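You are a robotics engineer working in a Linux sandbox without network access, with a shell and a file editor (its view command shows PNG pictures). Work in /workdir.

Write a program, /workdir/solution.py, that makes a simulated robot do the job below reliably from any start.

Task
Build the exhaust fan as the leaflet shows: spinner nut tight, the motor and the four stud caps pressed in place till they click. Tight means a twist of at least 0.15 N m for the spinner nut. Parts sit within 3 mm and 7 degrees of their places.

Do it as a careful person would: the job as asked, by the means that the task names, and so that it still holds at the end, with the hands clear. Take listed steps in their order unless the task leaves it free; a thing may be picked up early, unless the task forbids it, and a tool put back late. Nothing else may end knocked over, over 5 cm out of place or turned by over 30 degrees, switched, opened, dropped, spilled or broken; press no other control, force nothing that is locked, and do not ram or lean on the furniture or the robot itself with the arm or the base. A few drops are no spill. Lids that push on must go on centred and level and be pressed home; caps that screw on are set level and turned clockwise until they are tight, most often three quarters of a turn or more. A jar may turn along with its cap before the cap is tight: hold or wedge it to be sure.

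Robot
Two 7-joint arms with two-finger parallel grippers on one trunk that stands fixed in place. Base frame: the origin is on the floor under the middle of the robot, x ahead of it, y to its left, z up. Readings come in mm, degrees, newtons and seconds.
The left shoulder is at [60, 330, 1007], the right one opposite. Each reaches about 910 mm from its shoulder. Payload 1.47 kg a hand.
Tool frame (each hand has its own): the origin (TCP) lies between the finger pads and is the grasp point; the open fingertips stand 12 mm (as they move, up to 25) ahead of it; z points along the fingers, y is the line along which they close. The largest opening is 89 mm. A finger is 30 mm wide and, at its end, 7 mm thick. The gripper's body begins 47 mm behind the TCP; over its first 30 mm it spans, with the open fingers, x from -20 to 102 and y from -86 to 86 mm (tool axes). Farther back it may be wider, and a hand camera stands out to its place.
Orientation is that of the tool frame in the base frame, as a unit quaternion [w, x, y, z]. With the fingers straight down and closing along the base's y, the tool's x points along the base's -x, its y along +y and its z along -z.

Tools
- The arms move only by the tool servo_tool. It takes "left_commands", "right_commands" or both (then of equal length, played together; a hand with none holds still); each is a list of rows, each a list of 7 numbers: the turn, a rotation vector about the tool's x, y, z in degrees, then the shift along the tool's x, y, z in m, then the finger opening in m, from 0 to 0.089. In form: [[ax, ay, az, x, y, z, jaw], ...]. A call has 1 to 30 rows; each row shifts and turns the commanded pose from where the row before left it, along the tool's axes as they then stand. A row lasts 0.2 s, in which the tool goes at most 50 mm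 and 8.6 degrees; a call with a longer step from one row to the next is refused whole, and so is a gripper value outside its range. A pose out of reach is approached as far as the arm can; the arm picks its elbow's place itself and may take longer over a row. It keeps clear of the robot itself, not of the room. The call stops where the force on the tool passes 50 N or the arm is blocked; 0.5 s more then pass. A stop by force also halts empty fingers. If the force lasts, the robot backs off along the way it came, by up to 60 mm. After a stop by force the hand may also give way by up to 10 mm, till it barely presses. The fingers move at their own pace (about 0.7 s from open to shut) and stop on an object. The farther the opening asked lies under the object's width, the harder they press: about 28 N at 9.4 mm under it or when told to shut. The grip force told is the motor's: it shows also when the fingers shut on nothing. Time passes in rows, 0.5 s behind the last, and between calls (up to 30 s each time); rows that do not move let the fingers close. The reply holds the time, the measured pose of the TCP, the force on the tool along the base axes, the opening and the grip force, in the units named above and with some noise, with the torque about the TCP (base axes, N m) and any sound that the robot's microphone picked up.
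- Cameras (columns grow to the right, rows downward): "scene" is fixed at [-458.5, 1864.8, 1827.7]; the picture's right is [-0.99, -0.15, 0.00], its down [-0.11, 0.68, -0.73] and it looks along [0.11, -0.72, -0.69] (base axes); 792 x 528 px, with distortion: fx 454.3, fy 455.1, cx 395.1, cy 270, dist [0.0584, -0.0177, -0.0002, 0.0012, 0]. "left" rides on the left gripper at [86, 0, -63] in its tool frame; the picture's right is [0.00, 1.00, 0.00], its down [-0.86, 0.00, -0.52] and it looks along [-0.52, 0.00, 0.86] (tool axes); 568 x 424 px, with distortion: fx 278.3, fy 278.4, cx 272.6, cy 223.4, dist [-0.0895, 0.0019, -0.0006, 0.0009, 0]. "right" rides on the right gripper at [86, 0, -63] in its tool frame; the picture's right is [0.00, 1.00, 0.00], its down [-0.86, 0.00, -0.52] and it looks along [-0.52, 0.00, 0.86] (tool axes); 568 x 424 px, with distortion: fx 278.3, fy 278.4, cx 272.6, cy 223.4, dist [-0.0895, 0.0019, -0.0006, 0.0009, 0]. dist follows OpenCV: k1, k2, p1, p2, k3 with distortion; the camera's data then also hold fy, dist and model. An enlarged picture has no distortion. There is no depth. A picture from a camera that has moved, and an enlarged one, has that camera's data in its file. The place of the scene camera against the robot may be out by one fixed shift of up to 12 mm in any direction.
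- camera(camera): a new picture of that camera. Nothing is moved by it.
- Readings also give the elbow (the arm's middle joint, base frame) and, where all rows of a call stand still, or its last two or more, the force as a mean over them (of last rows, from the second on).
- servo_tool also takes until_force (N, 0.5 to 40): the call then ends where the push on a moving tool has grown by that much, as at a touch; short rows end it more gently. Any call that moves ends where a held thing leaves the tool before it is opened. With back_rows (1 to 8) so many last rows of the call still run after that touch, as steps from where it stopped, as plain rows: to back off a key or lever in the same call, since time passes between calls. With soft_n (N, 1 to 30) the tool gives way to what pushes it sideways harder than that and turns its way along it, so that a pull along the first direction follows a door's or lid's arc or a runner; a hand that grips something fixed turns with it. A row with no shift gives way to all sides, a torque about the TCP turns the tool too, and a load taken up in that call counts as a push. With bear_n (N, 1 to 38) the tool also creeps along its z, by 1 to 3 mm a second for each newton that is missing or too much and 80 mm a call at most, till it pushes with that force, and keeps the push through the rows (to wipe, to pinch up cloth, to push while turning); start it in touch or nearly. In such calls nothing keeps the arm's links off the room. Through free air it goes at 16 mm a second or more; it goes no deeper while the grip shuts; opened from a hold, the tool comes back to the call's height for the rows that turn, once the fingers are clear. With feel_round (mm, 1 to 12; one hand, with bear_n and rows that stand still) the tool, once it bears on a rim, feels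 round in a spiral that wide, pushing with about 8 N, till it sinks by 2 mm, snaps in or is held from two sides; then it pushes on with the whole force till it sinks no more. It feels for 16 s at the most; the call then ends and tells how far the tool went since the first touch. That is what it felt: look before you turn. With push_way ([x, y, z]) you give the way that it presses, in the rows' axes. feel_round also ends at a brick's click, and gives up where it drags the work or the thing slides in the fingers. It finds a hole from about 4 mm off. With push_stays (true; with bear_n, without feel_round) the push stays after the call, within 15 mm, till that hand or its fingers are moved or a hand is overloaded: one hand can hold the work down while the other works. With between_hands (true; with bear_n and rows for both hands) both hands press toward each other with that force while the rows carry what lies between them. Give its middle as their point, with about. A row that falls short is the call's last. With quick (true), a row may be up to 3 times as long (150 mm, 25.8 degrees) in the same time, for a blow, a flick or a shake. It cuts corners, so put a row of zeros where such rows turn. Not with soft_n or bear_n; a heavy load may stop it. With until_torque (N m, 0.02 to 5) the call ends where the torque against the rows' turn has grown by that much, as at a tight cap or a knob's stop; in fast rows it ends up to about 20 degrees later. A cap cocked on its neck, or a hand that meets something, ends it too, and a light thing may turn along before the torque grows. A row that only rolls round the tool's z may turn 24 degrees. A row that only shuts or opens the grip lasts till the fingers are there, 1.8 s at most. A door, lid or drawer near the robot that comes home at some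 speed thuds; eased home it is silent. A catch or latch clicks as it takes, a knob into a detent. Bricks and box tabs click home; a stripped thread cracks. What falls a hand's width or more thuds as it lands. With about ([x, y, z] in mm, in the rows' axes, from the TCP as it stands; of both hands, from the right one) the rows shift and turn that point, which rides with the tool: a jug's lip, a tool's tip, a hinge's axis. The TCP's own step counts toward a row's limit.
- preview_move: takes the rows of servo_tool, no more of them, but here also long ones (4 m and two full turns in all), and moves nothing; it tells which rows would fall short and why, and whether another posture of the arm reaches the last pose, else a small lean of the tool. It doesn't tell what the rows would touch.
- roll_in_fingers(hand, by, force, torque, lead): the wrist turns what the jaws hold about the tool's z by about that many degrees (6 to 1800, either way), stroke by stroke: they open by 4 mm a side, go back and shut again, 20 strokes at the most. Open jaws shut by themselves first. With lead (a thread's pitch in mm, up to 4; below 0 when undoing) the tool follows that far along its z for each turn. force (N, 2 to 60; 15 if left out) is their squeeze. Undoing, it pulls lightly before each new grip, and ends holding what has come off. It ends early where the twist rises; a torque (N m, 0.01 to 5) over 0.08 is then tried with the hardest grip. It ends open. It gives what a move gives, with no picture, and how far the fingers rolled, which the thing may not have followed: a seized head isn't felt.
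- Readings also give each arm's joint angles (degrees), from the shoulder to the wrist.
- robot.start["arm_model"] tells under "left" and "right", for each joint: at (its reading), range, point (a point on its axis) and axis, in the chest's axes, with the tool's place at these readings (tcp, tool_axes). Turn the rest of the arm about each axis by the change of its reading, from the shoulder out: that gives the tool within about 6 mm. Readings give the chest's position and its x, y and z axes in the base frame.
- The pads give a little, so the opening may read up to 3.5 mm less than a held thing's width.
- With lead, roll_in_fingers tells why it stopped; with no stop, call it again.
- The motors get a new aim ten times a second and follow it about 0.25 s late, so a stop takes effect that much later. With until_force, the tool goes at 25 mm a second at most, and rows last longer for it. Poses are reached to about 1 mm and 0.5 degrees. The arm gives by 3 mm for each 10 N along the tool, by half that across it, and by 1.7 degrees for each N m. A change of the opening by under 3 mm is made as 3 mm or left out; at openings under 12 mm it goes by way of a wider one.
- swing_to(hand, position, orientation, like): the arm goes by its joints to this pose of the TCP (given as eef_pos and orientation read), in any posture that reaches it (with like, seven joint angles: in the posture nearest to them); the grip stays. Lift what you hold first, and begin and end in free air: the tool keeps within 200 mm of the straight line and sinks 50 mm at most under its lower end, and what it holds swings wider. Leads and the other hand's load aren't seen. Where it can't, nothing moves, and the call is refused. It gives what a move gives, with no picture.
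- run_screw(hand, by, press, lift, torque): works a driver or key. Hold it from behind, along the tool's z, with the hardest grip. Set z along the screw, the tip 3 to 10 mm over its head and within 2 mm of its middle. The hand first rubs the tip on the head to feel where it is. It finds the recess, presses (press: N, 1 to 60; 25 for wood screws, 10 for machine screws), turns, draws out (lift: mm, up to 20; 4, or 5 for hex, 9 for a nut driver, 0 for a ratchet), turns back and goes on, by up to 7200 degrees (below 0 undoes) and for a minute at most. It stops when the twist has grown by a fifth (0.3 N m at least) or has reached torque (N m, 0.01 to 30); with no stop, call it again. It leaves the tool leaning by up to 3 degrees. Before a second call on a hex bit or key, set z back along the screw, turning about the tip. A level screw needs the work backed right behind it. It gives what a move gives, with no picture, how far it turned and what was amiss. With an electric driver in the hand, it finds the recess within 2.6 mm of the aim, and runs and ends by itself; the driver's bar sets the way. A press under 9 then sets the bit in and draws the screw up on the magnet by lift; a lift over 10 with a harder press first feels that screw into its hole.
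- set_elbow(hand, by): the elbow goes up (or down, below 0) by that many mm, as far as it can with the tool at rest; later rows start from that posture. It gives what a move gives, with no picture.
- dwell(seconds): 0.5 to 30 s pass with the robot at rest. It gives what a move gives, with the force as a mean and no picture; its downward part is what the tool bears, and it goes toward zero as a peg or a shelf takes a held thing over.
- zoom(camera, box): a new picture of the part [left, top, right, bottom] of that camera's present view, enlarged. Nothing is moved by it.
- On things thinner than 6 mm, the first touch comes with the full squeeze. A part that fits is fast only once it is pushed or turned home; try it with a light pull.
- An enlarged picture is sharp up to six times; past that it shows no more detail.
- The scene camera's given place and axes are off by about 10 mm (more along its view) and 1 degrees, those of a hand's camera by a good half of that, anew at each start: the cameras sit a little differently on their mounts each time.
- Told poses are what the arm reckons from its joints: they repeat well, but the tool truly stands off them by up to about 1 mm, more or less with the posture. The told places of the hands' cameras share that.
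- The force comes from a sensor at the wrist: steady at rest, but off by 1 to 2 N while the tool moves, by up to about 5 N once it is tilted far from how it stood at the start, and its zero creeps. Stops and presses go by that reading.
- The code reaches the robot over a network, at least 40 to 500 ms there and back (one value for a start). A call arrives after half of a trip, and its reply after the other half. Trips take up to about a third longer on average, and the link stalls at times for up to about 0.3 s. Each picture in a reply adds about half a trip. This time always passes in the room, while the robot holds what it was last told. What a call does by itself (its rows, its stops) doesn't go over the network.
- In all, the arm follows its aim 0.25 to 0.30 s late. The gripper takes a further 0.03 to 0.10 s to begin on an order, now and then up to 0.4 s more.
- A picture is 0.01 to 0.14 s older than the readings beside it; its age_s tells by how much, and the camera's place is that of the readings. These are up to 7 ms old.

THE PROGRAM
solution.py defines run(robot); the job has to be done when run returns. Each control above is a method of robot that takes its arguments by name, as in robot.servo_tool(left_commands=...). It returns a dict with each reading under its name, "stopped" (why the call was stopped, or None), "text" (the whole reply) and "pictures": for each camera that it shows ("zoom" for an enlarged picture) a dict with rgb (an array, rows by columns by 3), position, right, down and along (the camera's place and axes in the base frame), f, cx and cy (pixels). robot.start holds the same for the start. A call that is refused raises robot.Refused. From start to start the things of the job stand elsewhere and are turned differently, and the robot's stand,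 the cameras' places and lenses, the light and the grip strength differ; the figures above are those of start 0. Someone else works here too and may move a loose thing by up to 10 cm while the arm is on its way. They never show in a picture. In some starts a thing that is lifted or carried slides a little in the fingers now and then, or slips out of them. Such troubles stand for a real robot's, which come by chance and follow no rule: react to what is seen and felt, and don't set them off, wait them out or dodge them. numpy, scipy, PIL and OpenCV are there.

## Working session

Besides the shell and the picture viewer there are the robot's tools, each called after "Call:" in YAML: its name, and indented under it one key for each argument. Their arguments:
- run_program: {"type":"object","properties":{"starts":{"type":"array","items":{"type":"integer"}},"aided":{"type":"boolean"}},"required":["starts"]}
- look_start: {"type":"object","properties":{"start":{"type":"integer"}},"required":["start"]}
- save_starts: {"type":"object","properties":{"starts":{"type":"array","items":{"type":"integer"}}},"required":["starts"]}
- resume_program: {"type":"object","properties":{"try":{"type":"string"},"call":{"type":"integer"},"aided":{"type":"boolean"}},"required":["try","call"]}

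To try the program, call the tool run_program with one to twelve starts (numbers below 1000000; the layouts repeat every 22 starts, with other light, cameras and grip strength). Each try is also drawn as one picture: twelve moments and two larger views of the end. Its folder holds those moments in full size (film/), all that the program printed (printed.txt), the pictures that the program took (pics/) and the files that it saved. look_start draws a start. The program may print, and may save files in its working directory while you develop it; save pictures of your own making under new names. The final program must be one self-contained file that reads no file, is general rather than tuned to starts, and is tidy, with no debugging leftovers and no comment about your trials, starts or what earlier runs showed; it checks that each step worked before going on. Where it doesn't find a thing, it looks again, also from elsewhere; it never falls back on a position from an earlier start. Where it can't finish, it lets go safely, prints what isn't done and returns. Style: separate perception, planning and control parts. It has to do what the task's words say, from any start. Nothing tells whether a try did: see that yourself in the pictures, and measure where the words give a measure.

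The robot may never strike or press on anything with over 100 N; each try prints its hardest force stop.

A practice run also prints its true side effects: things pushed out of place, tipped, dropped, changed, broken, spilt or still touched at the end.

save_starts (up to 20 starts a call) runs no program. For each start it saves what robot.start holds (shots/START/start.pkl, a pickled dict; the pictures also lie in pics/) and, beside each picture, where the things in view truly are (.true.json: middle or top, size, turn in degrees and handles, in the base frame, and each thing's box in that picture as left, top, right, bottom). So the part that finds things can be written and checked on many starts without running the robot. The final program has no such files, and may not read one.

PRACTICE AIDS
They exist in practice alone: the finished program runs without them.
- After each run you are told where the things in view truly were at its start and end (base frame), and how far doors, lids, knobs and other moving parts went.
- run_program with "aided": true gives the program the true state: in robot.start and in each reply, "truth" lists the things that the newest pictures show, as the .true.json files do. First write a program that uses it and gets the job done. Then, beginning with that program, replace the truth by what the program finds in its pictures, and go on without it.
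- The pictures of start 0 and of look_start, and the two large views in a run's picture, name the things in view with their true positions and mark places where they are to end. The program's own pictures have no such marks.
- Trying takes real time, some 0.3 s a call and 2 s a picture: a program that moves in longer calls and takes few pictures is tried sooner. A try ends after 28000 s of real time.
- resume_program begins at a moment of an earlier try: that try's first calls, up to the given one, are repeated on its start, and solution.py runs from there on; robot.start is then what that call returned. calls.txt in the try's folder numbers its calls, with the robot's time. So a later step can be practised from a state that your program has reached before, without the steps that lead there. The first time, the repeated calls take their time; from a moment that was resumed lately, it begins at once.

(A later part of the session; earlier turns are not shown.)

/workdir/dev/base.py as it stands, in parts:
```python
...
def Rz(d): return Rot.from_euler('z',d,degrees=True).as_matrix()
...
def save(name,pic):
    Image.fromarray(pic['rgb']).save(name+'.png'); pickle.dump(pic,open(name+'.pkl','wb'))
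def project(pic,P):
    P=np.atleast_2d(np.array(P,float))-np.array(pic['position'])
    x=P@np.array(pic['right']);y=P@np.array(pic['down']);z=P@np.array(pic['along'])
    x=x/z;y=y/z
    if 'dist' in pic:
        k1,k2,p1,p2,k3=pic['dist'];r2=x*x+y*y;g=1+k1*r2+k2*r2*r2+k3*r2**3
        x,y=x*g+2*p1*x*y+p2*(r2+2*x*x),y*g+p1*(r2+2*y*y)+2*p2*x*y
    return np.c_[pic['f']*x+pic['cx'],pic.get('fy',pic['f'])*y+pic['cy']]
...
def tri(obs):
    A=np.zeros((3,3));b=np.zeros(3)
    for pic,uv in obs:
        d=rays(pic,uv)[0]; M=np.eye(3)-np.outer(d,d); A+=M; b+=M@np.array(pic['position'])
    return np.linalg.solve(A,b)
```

View /tmp/v.png

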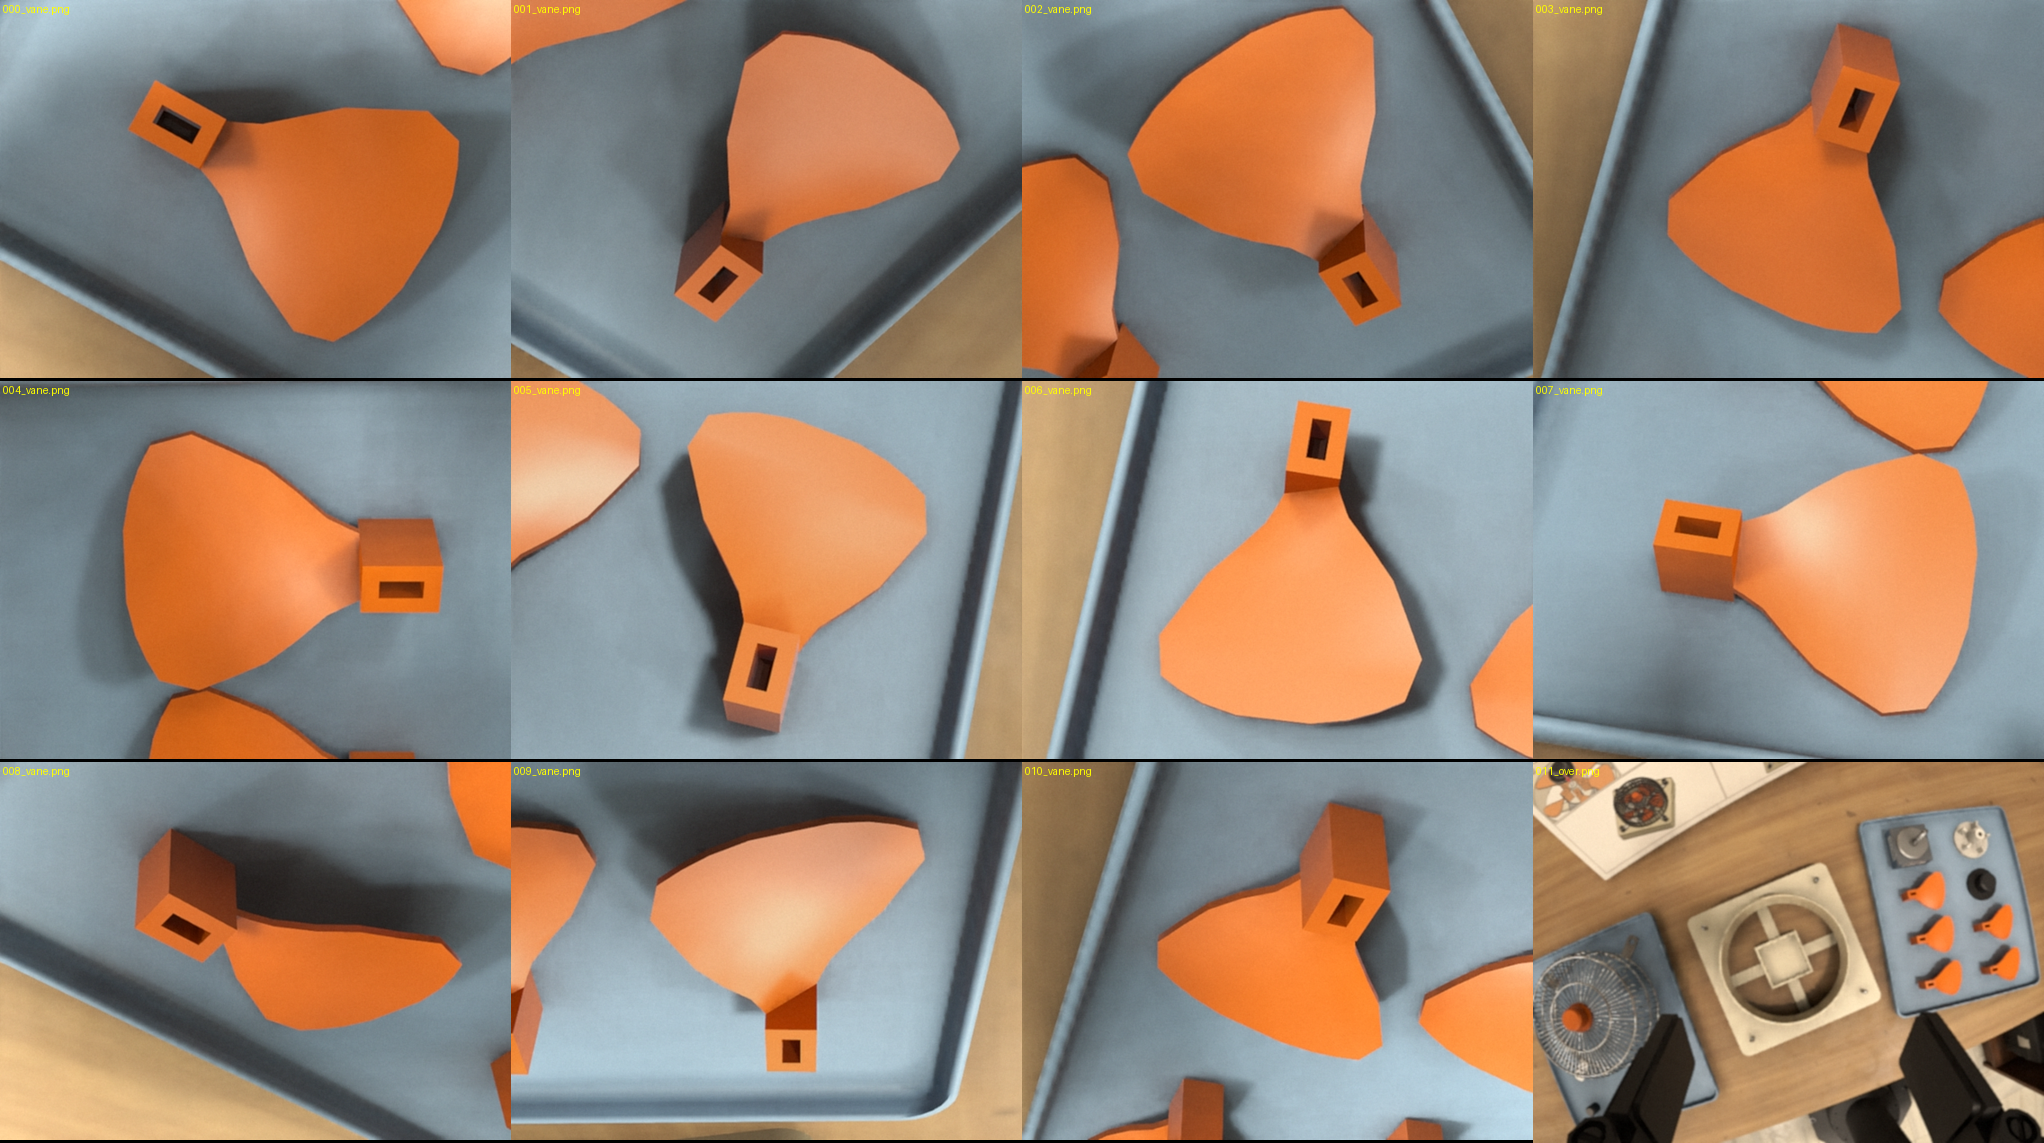

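View /tmp/v2.png

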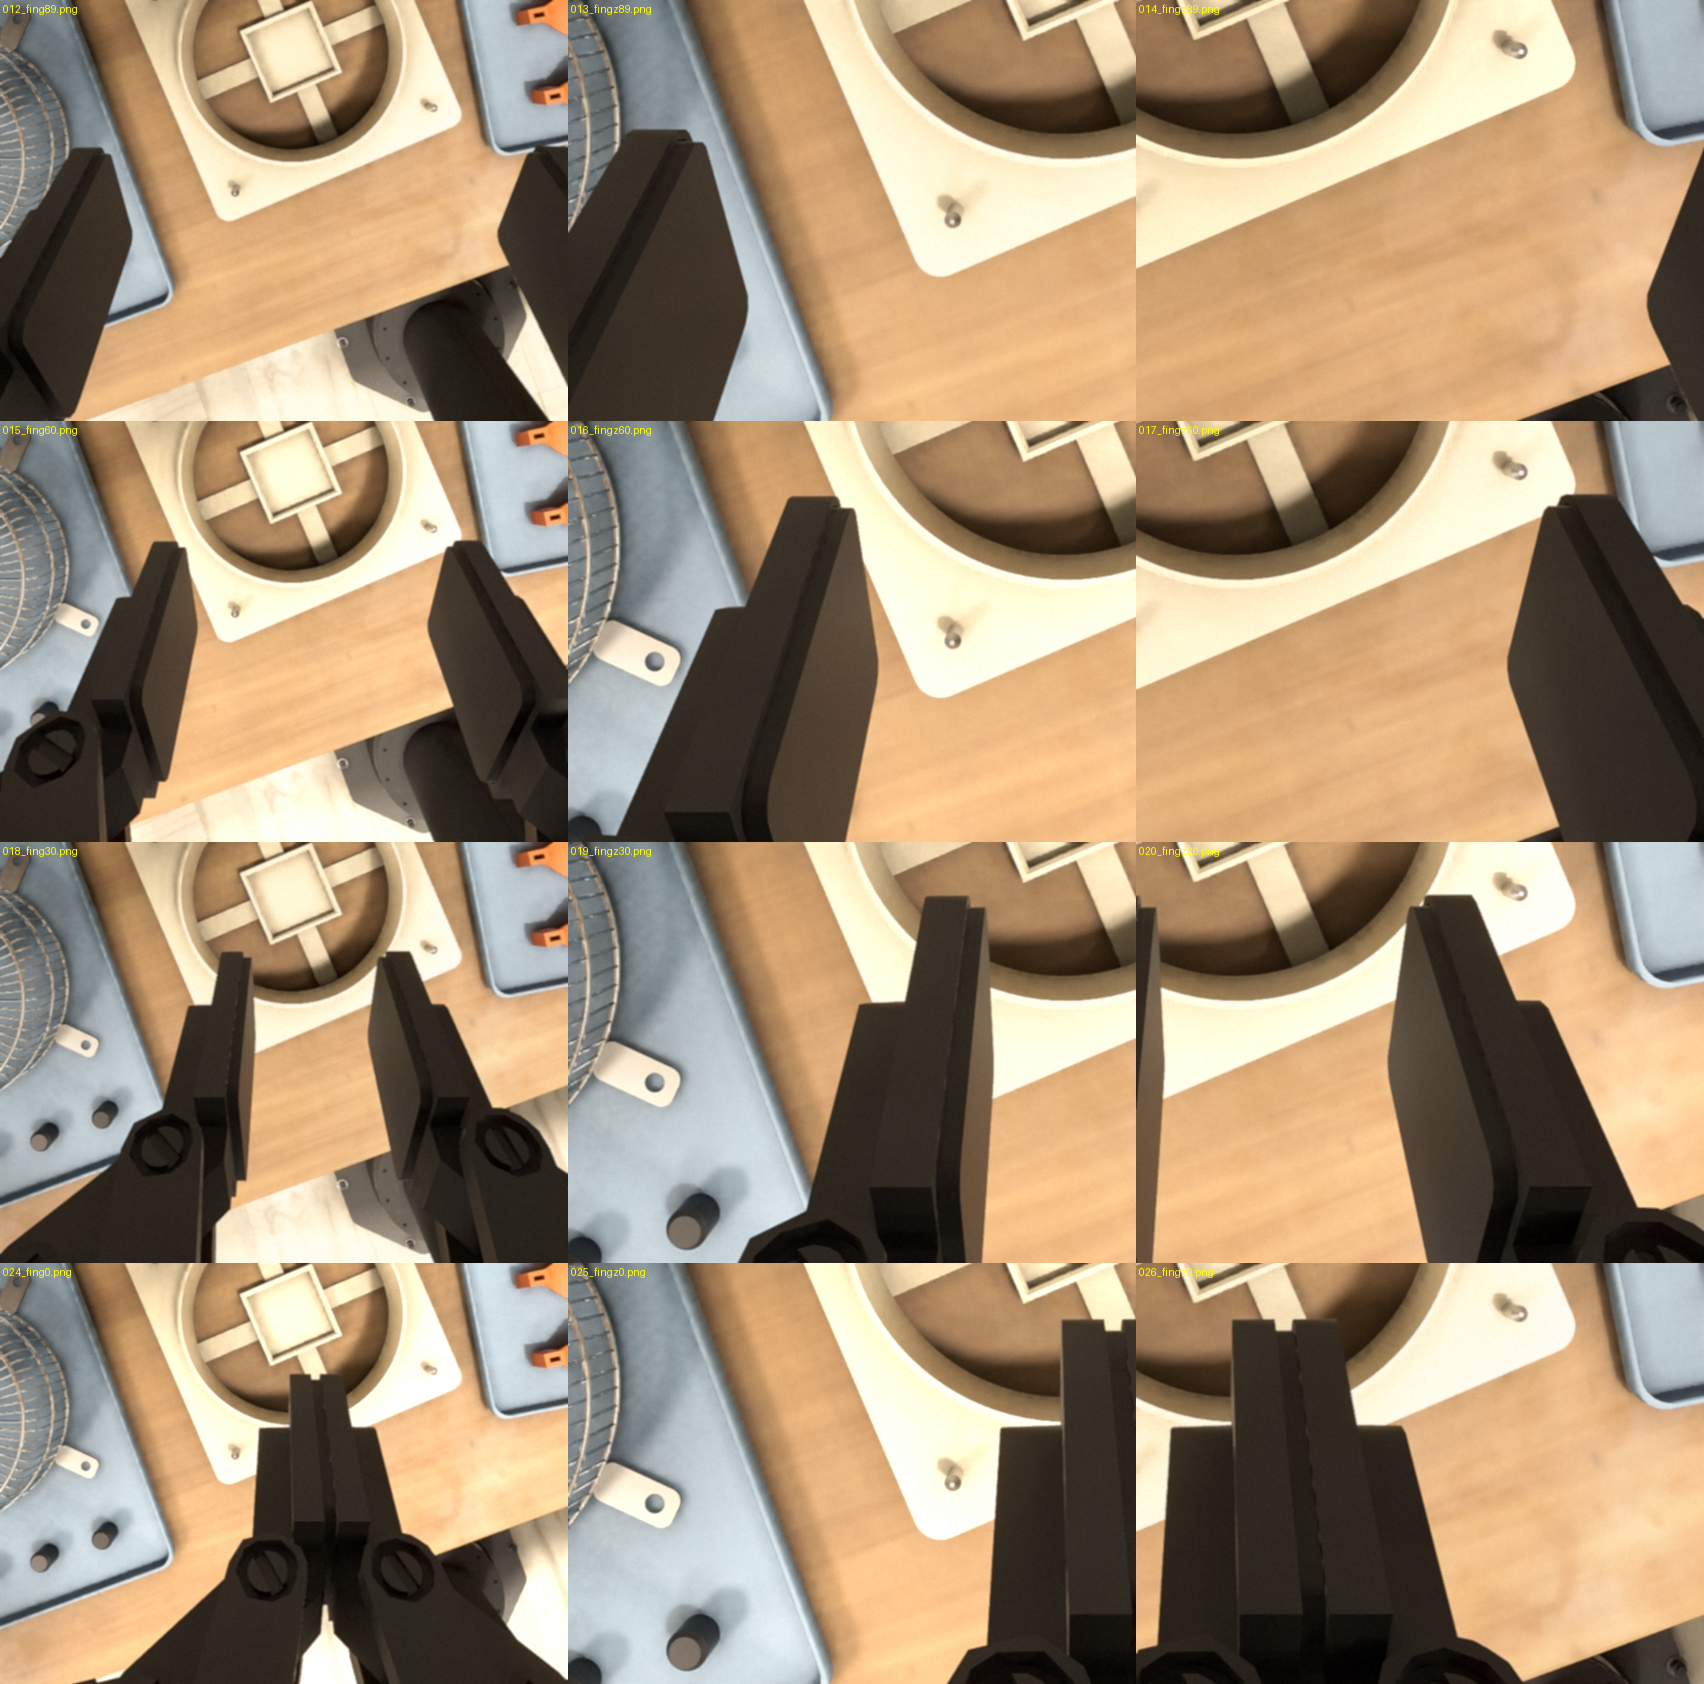

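```bash
mkdir -p /workdir/src; cd /workdir/src; cat > 00_head.py <<'E'
"""Builds the exhaust fan of the leaflet with a two-armed robot.

The right hand fetches what the left cannot reach; the left hand fits the motor, hub,
five vanes, spinner nut, guard and four caps, in that order. Every pose is measured by
fitting a model of the part to enlarged pictures of the hand cameras, which are first
calibrated on the robot's own fingers and on the fan frame.

Units: millimetres, degrees, newtons. Poses are 4 x 4 matrices in the base frame.
"""
import cv2
import numpy as np
from scipy.spatial.transform import Rotation

E
cat > 10_geometry.py <<'E'

# ======================================================================================
# Geometry
# ======================================================================================

UP = np.array([0.0, 0.0, 1.0])


def pose(position=(0, 0, 0), yaw=0.0, axes=None):
    matrix = np.eye(4)
    matrix[:3, :3] = rotation(UP * yaw) if axes is None else axes
    matrix[:3, 3] = position
    return matrix


def rotation(vector):
    return Rotation.from_rotvec(vector, degrees=True).as_matrix()


def rotation_vector(matrix):
    return Rotation.from_matrix(matrix[:3, :3]).as_rotvec(degrees=True)


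def inverse(matrix):
    return pose(-matrix[:3, :3].T @ matrix[:3, 3], axes=matrix[:3, :3].T)


def carry(matrix, points):
    return np.asarray(points, float) @ matrix[:3, :3].T + matrix[:3, 3]


def shifted(matrix, by):
    return pose(matrix[:3, 3] + by, axes=matrix[:3, :3])


def yaw_of(matrix):
    return np.degrees(np.arctan2(matrix[1, 0] - matrix[0, 1], matrix[0, 0] + matrix[1, 1]))


def lean_of(matrix):
    return np.degrees(np.arccos(np.clip(matrix[2, 2], -1, 1)))


def wrap(angle, period=360.0):
    return (angle + period / 2) % period - period / 2


def direction(angle):
    return np.array([np.cos(np.radians(angle)), np.sin(np.radians(angle)), 0.0])


def bearing(vector):
    return np.degrees(np.arctan2(vector[1], vector[0]))


def unit(vectors):
    return vectors / np.maximum(np.linalg.norm(vectors, axis=-1, keepdims=True), 1e-12)


def flat_distance(a, b):
    return float(np.hypot(a[0] - b[0], a[1] - b[1]))

E
cat > 20_shapes.py <<'E'

# ======================================================================================
# Perception: shapes
# ======================================================================================

class Loft:
    """A surface through rings of points, each counter-clockwise; it rises outside and sinks inside."""

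    def __init__(self, rings, bottom=True, top=True):
        rings = np.asarray(rings, float)
        after = np.roll(rings, -1, axis=1)
        a, b, c, d = rings[:-1], after[:-1], after[1:], rings[1:]
        facing = unit(np.cross(c - a, d - b))
        triangles = [np.stack(t, axis=2).reshape(-1, 3, 3) for t in ((a, b, c), (a, c, d))]
        ends = []
        for ring, following, closed, sign, band in ((rings[0], after[0], bottom, -1, facing[0]),
                                                    (rings[-1], after[-1], top, 1, facing[-1])):
            middle = np.broadcast_to(ring.mean(axis=0), ring.shape)
            normal = sign * unit(np.cross(ring - middle, following - middle).sum(axis=0))
            ends.append(np.broadcast_to(normal, ring.shape) if closed else band)
            if closed:
                triangles.append(np.stack([middle, ring, following], axis=1))
        bands = np.concatenate([ends[0][None], facing, ends[1][None]])
        self.triangles = np.concatenate(triangles)
        self.edges = np.concatenate([
            np.stack([rings, after, bands[:-1], bands[1:]], axis=2).reshape(-1, 4, 3),
            np.stack([a, d, np.roll(facing, 1, axis=1), facing], axis=2).reshape(-1, 4, 3)])

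    def placed(self, matrix):
        self.triangles = carry(matrix, self.triangles)
        self.edges = np.concatenate([carry(matrix, self.edges[:, :2]),
                                     self.edges[:, 2:] @ matrix[:3, :3].T], axis=1)
        return self


class Shape:
    """Triangles that hide things, and points along the edges that can show in a picture."""

    def __init__(self, lofts, spacing=1.0):
        self.triangles = np.concatenate([loft.triangles for loft in lofts])
        self.edges = np.concatenate([loft.edges for loft in lofts])
        start, end, first, second = self.edges.transpose(1, 0, 2)
        length = np.linalg.norm(end - start, axis=1)
        counts = np.diff(np.floor(np.r_[0, np.cumsum(length)] / spacing + 0.5)).astype(int)
        self.edge = np.repeat(np.arange(len(counts)), counts)
        self.share = np.concatenate([(np.arange(n) + 0.5) / n for n in counts if n])
        self.points = (start[self.edge] + (end - start)[self.edge] * self.share[:, None])
        self.tangents = unit(end - start)[self.edge]
        self.faces = first[self.edge], second[self.edge]
        self.sharp = (first * second).sum(axis=1)[self.edge] < np.cos(np.radians(33))
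        corners = self.triangles.reshape(-1, 3)
        self.corners = np.unique(corners.round(1), axis=0)

    def shown(self, eye):
        """Indices of the edge points that lie on an outline or a crease as seen from `eye`."""
        first, second = (((eye - self.points) * normal).sum(axis=1) > 0 for normal in self.faces)
        return np.flatnonzero((first != second) | (self.sharp & first))

    def hides(self, eye, points):
        """Whether the shape stands between `eye` and each of the points."""
        a, b, c = (self.triangles - eye).transpose(1, 0, 2).astype(np.float32)
        sight = (points - eye).astype(np.float32)
        sides = [sight @ np.cross(p, q).T for p, q in ((a, b), (b, c), (c, a))]
        volume = (a * np.cross(b, c)).sum(axis=1)
        sides = [side * np.sign(volume) for side in sides]
        short = 1 - 0.4 / np.linalg.norm(sight, axis=1, keepdims=True)
        inside = (sides[0] > 0) & (sides[1] > 0) & (sides[2] > 0)
        return (inside & (np.abs(volume) < sum(sides) * short)).any(axis=1)


def circle(radius, z, sides=36, turn=0.0):
    angles = np.radians(turn + np.arange(sides) * 360 / sides)
    return np.c_[radius * np.cos(angles), radius * np.sin(angles), np.full(sides, z)]


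def oblong(half_x, half_y, z, corner=0.0):
    signs = ((1, 1), (-1, 1), (-1, -1), (1, -1))
    if not corner:
        return np.array([[sx * half_x, sy * half_y, z] for sx, sy in signs])
    return np.array([[sx * (half_x - corner), sy * (half_y - corner), z] + corner * direction(90 * i + step)
                     for i, (sx, sy) in enumerate(signs) for step in (0, 22.5, 45, 67.5, 90)])


def turned(profile, sides=36, turn=0.0, **ends):
    """A body of revolution from (radius, height) pairs."""
    return Loft([circle(radius, z, sides, turn) for radius, z in profile], **ends)


def boxed(profile, corner=0.0, **ends):
    """A square-cut body from (half length, half width, height) triples."""
    return Loft([oblong(x, y, z, corner) for x, y, z in profile], **ends)

E
cat > 30_fit.py <<'E'

# ======================================================================================
# Perception: fitting shapes to pictures
# ======================================================================================

class View:
    """An undistorted picture of a hand camera."""

    BINS = 8

    def __init__(self, picture, mount, gap):
        self.rgb = picture["rgb"]
        self.f = picture["f"]
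        self.centre = np.array([picture["cx"], picture["cy"]]) - PIXEL_OFFSET
        axes = Rotation.from_matrix(np.c_[picture["right"], picture["down"], picture["along"]])
        self.told = pose(picture["position"], axes=axes.as_matrix())
        self.mount = mount
        self.gap = gap
        self.size = np.array(self.rgb.shape[1::-1])
        self.image = cv2.GaussianBlur(np.float32(self.rgb), (0, 0), 0.8)
        self._maps = {}

    @property
    def camera(self):
        return self.told @ self.mount.error

    @property
    def tool(self):
        return self.told @ inverse(CAMERA_IN_TOOL)

    def project(self, points):
        local = carry(inverse(self.camera), points)
        return self.f * local[..., :2] / np.maximum(local[..., 2:], 1.0) + self.centre

    def on_level(self, pixels, z):
        """Where the sight lines through pixels meet the level z."""
        pixels = np.asarray(pixels, float)
        camera = self.camera
        sight = np.concatenate([(pixels - self.centre) / self.f, np.ones(pixels.shape[:-1] + (1,))], axis=-1)
        sight = sight @ camera[:3, :3].T
        return camera[:3, 3] + sight * (z - camera[2, 3]) / np.minimum(sight[..., 2:], -1e-3)

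    def scale_at(self, point):
        """Pixels per millimetre at a point."""
        return self.f / max(carry(inverse(self.camera), point)[2], 1.0)

    def inside(self, pixels, margin=3):
        return np.all((pixels >= margin) & (pixels <= self.size - 1 - margin), axis=-1)

    def edge_maps(self, shrink):
        """How clearly an edge runs through each pixel, for each direction of its normal."""
        if shrink not in self._maps:
            image = cv2.resize(self.image, None, fx=1 / shrink, fy=1 / shrink, interpolation=cv2.INTER_AREA)
            dx, dy = (cv2.Sobel(image, cv2.CV_32F, *order, scale=1 / 8) for order in ((1, 0), (0, 1)))
            xx, xy, yy = (dx * dx).mean(axis=2), (dx * dy).mean(axis=2), (dy * dy).mean(axis=2)
            strength = np.sqrt(xx + yy)
            floor = max(1.5, 3.0 * float(np.median(strength)))
            clear = strength ** 2 / (strength ** 2 + floor ** 2)
            maps = []
            for angle in np.arange(self.BINS) * 2 * np.pi / self.BINS:
                along = ((xx - yy) * np.cos(angle) + 2 * xy * np.sin(angle)) / (xx + yy + 1e-6)
                agree = clear * np.clip(along, 0, 1) ** 2
                maps.append(cv2.GaussianBlur(np.float32(agree), (0, 0), 0.7))
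            self._maps[shrink] = np.array(maps)
        return self._maps[shrink]

    def profiles(self, pixels, normals, reach):
        """The strength of the colour change along each normal, at half-pixel steps out to `reach`."""
        steps = np.arange(-reach - 0.5, reach + 0.6, 0.5)
        tangents = normals @ [[0, 1], [-1, 0]]
        lines = 0
        for side in (-1.5, 0.0, 1.5):
            at = np.float32((pixels + side * tangents)[:, None] + normals[:, None] * steps[:, None])
            lines = lines + cv2.remap(self.image, at[..., 0], at[..., 1], cv2.INTER_LINEAR,
                                      borderMode=cv2.BORDER_REPLICATE) / 3
        return steps[1:-1], np.sqrt(((lines[:, 2:] - lines[:, :-2]) ** 2).mean(axis=2))


class Mount:
    """How a camera truly sits on its hand, against the place that the robot tells."""

    def __init__(self):
        self.error = np.eye(4)


class Body:
    """A shape at a pose. `slack` is how far it may be from there: three shifts, then three turns.

    The pose and the slack are in the base frame or, for a body that rides in the hand, in the tool frame.
    """

    def __init__(self, shape, place, slack=None, in_hand=False):
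        self.shape, self.pose, self.in_hand = shape, place, in_hand
        self.slack = None if slack is None else np.array(slack, float)
        self.support = 0.0

    def frame(self, view):
        return view.tool if self.in_hand else np.eye(4)

    def seen_pose(self, view):
        return self.frame(view) @ self.pose


class Outline:
    """The edge points of a body that show in a view."""

    def __init__(self, view, body, others=()):
        self.view, self.body = view, body
        place, eye = body.seen_pose(view), view.camera[:3, 3]
        index = body.shape.shown(carry(inverse(place), eye))
        points = carry(place, body.shape.points[index])
        keep = view.inside(view.project(points))
        index, points = index[keep], points[keep]
        for other in (body, *others):
            back = inverse(other.seen_pose(view))
            keep = ~other.shape.hides(carry(back, eye), carry(back, points))
            index, points = index[keep], points[keep]
        self.index = index
        self.update()

    def update(self):
        place, shape = self.body.seen_pose(self.view), self.body.shape
        self.points = carry(place, shape.points[self.index])
        self.pixels = self.view.project(self.points)
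        run = self.view.project(self.points + 0.1 * shape.tangents[self.index] @ place[:3, :3].T) - self.pixels
        self.normals = unit(run) @ [[0, 1], [-1, 0]]

    def match(self, reach):
        """Offsets along the normals to the nearest clear edges of the picture, with weights."""
        steps, change = self.view.profiles(self.pixels, self.normals, reach)
        middle = change[:, 1:-1]
        peaks = (middle >= change[:, :-2]) & (middle > change[:, 2:])
        clear = middle ** 2 / (middle ** 2 + EDGE_FLOOR ** 2)
        merit = peaks * clear * middle ** 0.25 * np.exp(-2 * (steps[1:-1] / reach) ** 2)
        best, rows = merit.argmax(axis=1), np.arange(len(merit))
        low, top, high = (change[rows, best + k] for k in range(3))
        fine = 0.25 * (high - low) / np.maximum(2 * top - low - high, 1e-6)
        return steps[best + 1] + np.clip(fine, -0.3, 0.3), (clear * peaks)[rows, best]

    def pull(self):
        """How far each point's pixel goes along its normal for a shift of the point in space."""
        camera = self.view.camera
        local = carry(inverse(camera), self.points)
        slope = np.c_[self.normals, -(self.normals * local[:, :2]).sum(axis=1) / local[:, 2]]
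        return (slope * self.view.f / local[:, 2:]) @ camera[:3, :3].T


def nudged(place, step):
    return pose(place[:3, 3] + step[:3], axes=rotation(step[3:]) @ place[:3, :3])


def departure(place, start):
    return np.r_[place[:3, 3] - start[:3, 3], rotation_vector(place[:3, :3] @ start[:3, :3].T)]


def refine(sights, reaches=(8, 5, 3, 2.5), mount=None):
    """Moves the bodies with slack (and the camera's mount) till their edges lie on those of the pictures.

    `sights` holds (view, bodies to fit, bodies that may hide them).
    """
    bodies = list({id(b): b for _, fitted, _ in sights for b in fitted}.values())
    free = [b for b in bodies if b.slack is not None]
    column = {id(b): 6 * i for i, b in enumerate(free)}
    starts = [b.pose for b in free]
    slack = np.concatenate([b.slack for b in free] + ([MOUNT_SLACK] if mount else []))
    for reach in reaches:
        outlines = [Outline(view, body, [b for b in (*fitted, *hiding) if b is not body])
                    for view, fitted, hiding in sights for body in fitted]
        outlines = [o for o in outlines if len(o.index) > 5]
        for _ in range(3):
            off = [departure(b.pose, start) for b, start in zip(free, starts)]
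            off = np.concatenate(off + ([departure(mount.error, np.eye(4))] if mount else []))
            normal, target = np.diag(slack ** -2.0), -off / slack ** 2
            tally = {id(b): np.zeros(2) for b in bodies}
            for outline in outlines:
                outline.update()
                view, body = outline.view, outline.body
                offsets, clear = outline.match(reach)
                tally[id(body)] += (clear * (np.abs(offsets) < 1.5)).sum(), len(clear)
                weights = clear / (1 + (offsets / (0.3 * reach)) ** 2) ** 2
                weights *= min(1.0, TRUSTED_POINTS / len(weights)) / EDGE_NOISE ** 2
                pull, rows = outline.pull(), np.zeros((len(offsets), len(slack)))
                if body.slack is not None:
                    arm = outline.points - body.seen_pose(view)[:3, 3]
                    axes, at = body.frame(view)[:3, :3], column[id(body)]
                    rows[:, at:at + 6] = np.c_[pull @ axes, np.radians(np.cross(arm, pull) @ axes)]
                if mount:
                    arm, axes = outline.points - view.camera[:3, 3], view.told[:3, :3]
                    rows[:, -6:] = -np.c_[pull @ axes, np.radians(np.cross(arm, pull) @ axes)]
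                normal += rows.T @ (rows * weights[:, None])
                target += rows.T @ (weights * offsets)
            step = np.linalg.solve(normal, target)
            for body in free:
                body.pose = nudged(body.pose, step[column[id(body)]:][:6])
            if mount:
                mount.error = nudged(mount.error, step[-6:])
    for body in bodies:
        found, total = tally[id(body)]
        body.support = found / max(total, 20)


def best_shift(outline, radius, shrink):
    """The shift in the picture, within `radius` pixels, that puts an outline on the most edges."""
    maps = outline.view.edge_maps(shrink)
    span = int(np.ceil(radius / shrink))
    padded = np.pad(maps, ((0, 0), (span, span + 1), (span, span + 1)))
    every = max(1, len(outline.index) // 250)
    cells = np.round((outline.pixels[::every] + 0.5) / shrink - 0.5).astype(int)
    angles = np.arctan2(outline.normals[::every, 1], outline.normals[::every, 0])
    bins = np.round(angles / np.pi * View.BINS).astype(int) % View.BINS
    score = np.zeros((2 * span + 1,) * 2, np.float32)
    for (u, v), k in zip(cells, bins):
        score += padded[k, v:v + 2 * span + 1, u:u + 2 * span + 1]
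    grid = np.arange(-span, span + 1)
    score *= grid[:, None] ** 2 + grid ** 2 <= span ** 2
    v, u = np.unravel_index(score.argmax(), score.shape)
    return score[v, u] / max(len(cells), 20), np.array([u - span, v - span]) * float(shrink)


def search(view, body, radius, turns=(0.0,), hiding=()):
    """Slides and turns a standing body over its level to where it suits the picture best."""
    start = body.pose
    middle = carry(start, body.shape.corners.mean(axis=0))
    scale = view.scale_at(middle)
    shrink = int(np.clip(round(scale * 0.5), 1, 4))
    best = 0.0, start
    for turn in turns:
        place = start @ pose(yaw=turn)
        outline = Outline(view, Body(body.shape, place), hiding)
        if len(outline.index) > 15:
            score, shift = best_shift(outline, radius * scale, shrink)
            if score > best[0]:
                best = score, shifted(place, view.on_level(view.project(middle) + shift, middle[2]) - middle)
    body.pose = best[1]
    return best[0]

E
cat > /workdir/dev/vis.py <<'E'
import sys,glob,pickle
import numpy as np, cv2
from PIL import Image
from scipy.optimize import least_squares
PIXEL_OFFSET=0.0; EDGE_FLOOR=3.0; EDGE_NOISE=1.0; TRUSTED_POINTS=60; MOUNT_SLACK=np.array([8,8,8,1.,1,1])
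for f in ('00_head','10_geometry','20_shapes','30_fit'): exec(open(f'/workdir/src/{f}.py').read())
_a=np.arctan2(.5168,.8561)
CAMERA_IN_TOOL=pose([86,0,-63],axes=np.c_[[0,1,0],[-np.cos(_a),0,-np.sin(_a)],[-np.sin(_a),0,np.cos(_a)]])
def overlay(view,bodies,hiding=(),k=2):
    im=cv2.resize(view.rgb,None,fx=k,fy=k,interpolation=cv2.INTER_CUBIC).copy()
    for b in bodies:
        o=Outline(view,b,[x for x in (*bodies,*hiding) if x is not b])
        if len(o.index)==0: continue
        off,cl=o.match(2.5)
        for p,a,c in zip(o.pixels,off,cl):
            col=(0,255,0) if abs(a)<1.5 and c>.4 else (255,0,255)
            cv2.circle(im,(int(((p[0]+.5)*k-.5)*16),int(((p[1]+.5)*k-.5)*16)),18,col,-1,cv2.LINE_AA,4)
    return im
def sheet(ims,cols,out='/tmp/v.png',scale=1):
    h=max(i.shape[0] for i in ims);w=max(i.shape[1] for i in ims)
    W=np.zeros((h*((len(ims)+cols-1)//cols),w*cols,3),np.uint8)
    for k,i in enumerate(ims): W[k//cols*h:k//cols*h+i.shape[0],k%cols*w:k%cols*w+i.shape[1]]=i
    if scale!=1: W=cv2.resize(W,None,fx=scale,fy=scale,interpolation=cv2.INTER_AREA)
    Image.fromarray(W).save(out)
E
cd /workdir; cat > dev/cal0.py <<'E'
from base import *
from scipy.optimize import least_squares
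L=pickle.load(open('/workdir/runs/008_start0/log.pkl','rb'))
# block top corners: innerA(+y), innerB, outerA, outerB ; montage coords
pts={0:[(156,80),(128,129),(227,120),(201,168)],
1:[(675,295),(716,322),(721,245),(763,272)],
2:[(1356,326),(1401,303),(1319,273),(1364,251)],
3:[(1899,83),(1845,65),(1869,153),(1817,136)],
4:[(439,612),(443,566),(360,612),(361,566)],
5:[(724,699),(780,713),(744,622),(799,635)],
6:[(1350,409),(1298,401),(1340,479),(1287,470)],
7:[(1666,500),(1654,545),(1742,510),(1733,556)],
8:[(136,929),(169,893),(203,963),(236,927)],
9:[(767,1071),(816,1072),(766,1029),(816,1030)],
10:[(1389,891),(1331,876),(1355,943),(1302,927)]}
def uv(k,p): return ((p[0]-k%4*511+.5)/.9-.5,(p[1]-k//4*381+.5)/.9-.5)
def corr(pic,x):
    C=np.c_[pic['right'],pic['down'],pic['along']]; C2=C@Rot.from_rotvec(x[3:],degrees=True).as_matrix()
    d=dict(pic); d.update(position=pic['position']+C@x[:3],right=C2[:,0],down=C2[:,1],along=C2[:,2]); return d
def res(x):
    return np.concatenate([(project(corr(L[k],x[:6]),x[6:].reshape(4,3))-np.array([uv(k,p) for p in v])).ravel() for k,v in pts.items()])
x0=np.r_[np.zeros(6),np.tile([600,-70,762],4)]
s=least_squares(res,x0,loss='soft_l1'); print(s.x[:6].round(2)); P=s.x[6:].reshape(4,3); print(P.round(2)); print(res(s.x).reshape(11,8).round(0))
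print(np.linalg.norm(P[0]-P[1]),np.linalg.norm(P[0]-P[2]))
x=s.x[:6]
o=P.mean(0); ex=(P[2]+P[3]-P[0]-P[1]); ex/=np.linalg.norm(ex); ey=(P[0]+P[2]-P[1]-P[3]); ey-=ex*(ey@ex); ey/=np.linalg.norm(ey); A=np.c_[ex,ey,np.cross(ex,ey)]; print(A.round(3))
A=Rz(-99)
def T(name,obs):
    p=tri([(corr(L[k],x),uv(k,q)) for k,q in obs]); e=[np.linalg.norm(project(corr(L[k],x),p)[0]-uv(k,q)).round(1) for k,q in obs]; print(name,(A.T@(p-o)).round(1),e)
T('A tip',[(0,(459,141)),(3,(1878,333)),(4,(158,681)),(7,(1958,469)),(6,(1405,702)),(5,(708,416))])
T('A wide',[(0,(429,111)),(3,(1901,309)),(4,(202,690)),(7,(1917,454)),(6,(1421,659)),(5,(688,447))])
T('A mid',[(0,(345,108)),(3,(1895,247)),(4,(268,663)),(6,(1394,582)),(5,(704,519))])
T('A neck',[(0,(263,124)),(3,(1870,176)),(4,(330,614)),(6,(1349,517)),(5,(738,592))])
T('B tip',[(0,(332,341)),(3,(1668,236)),(4,(150,446)),(7,(1926,707)),(6,(1161,676)),(5,(925,494))])
T('B wide',[(0,(294,330)),(3,(1669,202)),(4,(191,435)),(7,(1883,713)),(6,(1159,636)),(5,(926,533))])
T('B mid',[(0,(250,267)),(3,(1721,157)),(4,(265,467)),(7,(1815,667)),(6,(1205,577)),(5,(879,589))])
T('B neck',[(0,(222,198)),(3,(1790,125)),(7,(1760,605)),(5,(816,633))])
T('root A',[(9,(765,1013)),(6,(1339,487))]); T('root B',[(9,(816,985)),(6,(1285,493)),(2,(1364,220))])
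T('bot innerB',[(3,(1839,23)),(4,(432,518)),(7,(1661,591)),(8,(171,829)),(10,(1331,802))])
T('slot',[(4,(379,598)),(7,(1722,523)),(9,(783,1040))]);T('slot',[(4,(424,582)),(7,(1674,532)),(9,(800,1063))])
E
cd dev; python3 cal0.py
```

```text
[ -5.4    2.67 -22.06   0.23   0.16  -1.47]
[[609.14 -59.3  763.11]
 [598.11 -57.8  762.96]
 [607.03 -75.4  762.73]
 [596.13 -73.96 762.3 ]]
[[ -1.   0.   0.  -0.  -2.  -1.  -2.  -1.]
 [  1.  -1.   1.  -2.   1.   0.  -0.  -1.]
 [ -0.   1.  -0.   3.  -0.   1.   0.   1.]
 [  0.   0.  -1.  -0.  -1.   1.  -2.   0.]
 [  1.   0.   1.  -0.   1.   0.   2.  -0.]
 [  0.   0.   0.   0.   1.  -1.  -1.  -0.]
 [ -0.  -0.  -0.   1.  -1.   0.  -0.   2.]
 [ -0.  -1.   0.  -0.   1.   0.   0.   1.]
 [ 36. -40. -37.  35.  38. -36. -36.  35.]
 [  1.   0.  -0.  -2.  -1.   1.  -0.  -2.]
 [ -1.   0.   2.   0.  -0.  -1.   1.   1.]]
11.132060830340578 16.24409882128691
[[-0.125  0.992 -0.03 ]
 [-0.992 -0.126 -0.028]
 [-0.032  0.026  0.999]]
A tip [51.3 26.2 -3. ] [np.float64(1.2), np.float64(1.5), np.float64(2.1), np.float64(1.2), np.float64(1.0), np.float64(2.5)]
A wide [42.3 28.  -1.9] [np.float64(3.8), np.float64(0.2), np.float64(2.1), np.float64(0.8), np.float64(0.6), np.float64(1.2)]
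A mid [27.5 20.1 -1.7] [np.float64(1.7), np.float64(0.2), np.float64(1.3), np.float64(1.0), np.float64(1.7)]
A neck [14.5  9.  -3.9] [np.float64(2.3), np.float64(0.8), np.float64(2.3), np.float64(1.1), np.float64(0.5)]
B tip [ 52.  -24.1 -16.6] [np.float64(0.9), np.float64(0.6), np.float64(1.3), np.float64(1.2), np.float64(1.8), np.float64(2.5)]
B wide [ 43.5 -26.5 -17.4] [np.float64(1.1), np.float64(0.5), np.float64(1.3), np.float64(1.0), np.float64(1.3), np.float64(2.3)]
B mid [ 28.2 -19.3 -17.4] [np.float64(1.0), np.float64(1.5), np.float64(0.8), np.float64(2.0), np.float64(2.0), np.float64(3.3)]
B neck [ 14.3  -8.6 -14.3] [np.float64(4.8), np.float64(1.2), np.float64(1.8), np.float64(4.6)]
root A [ 7.7  6.  -4.7] [np.float64(0.2), np.float64(0.1)]
root B [  7.6  -5.6 -13. ] [np.float64(0.7), np.float64(0.7), np.float64(1.3)]
bot innerB [ -7.3  -3.7 -24.2] [np.float64(9.8), np.float64(9.3), np.float64(11.3), np.float64(21.1), np.float64(14.1)]
slot [4.5 1.9 0.3] [np.float64(0.6), np.float64(0.8), np.float64(0.1)]
slot [-4.5 -2.1  0.4] [np.float64(1.1), np.float64(1.2), np.float64(0.2)]
```

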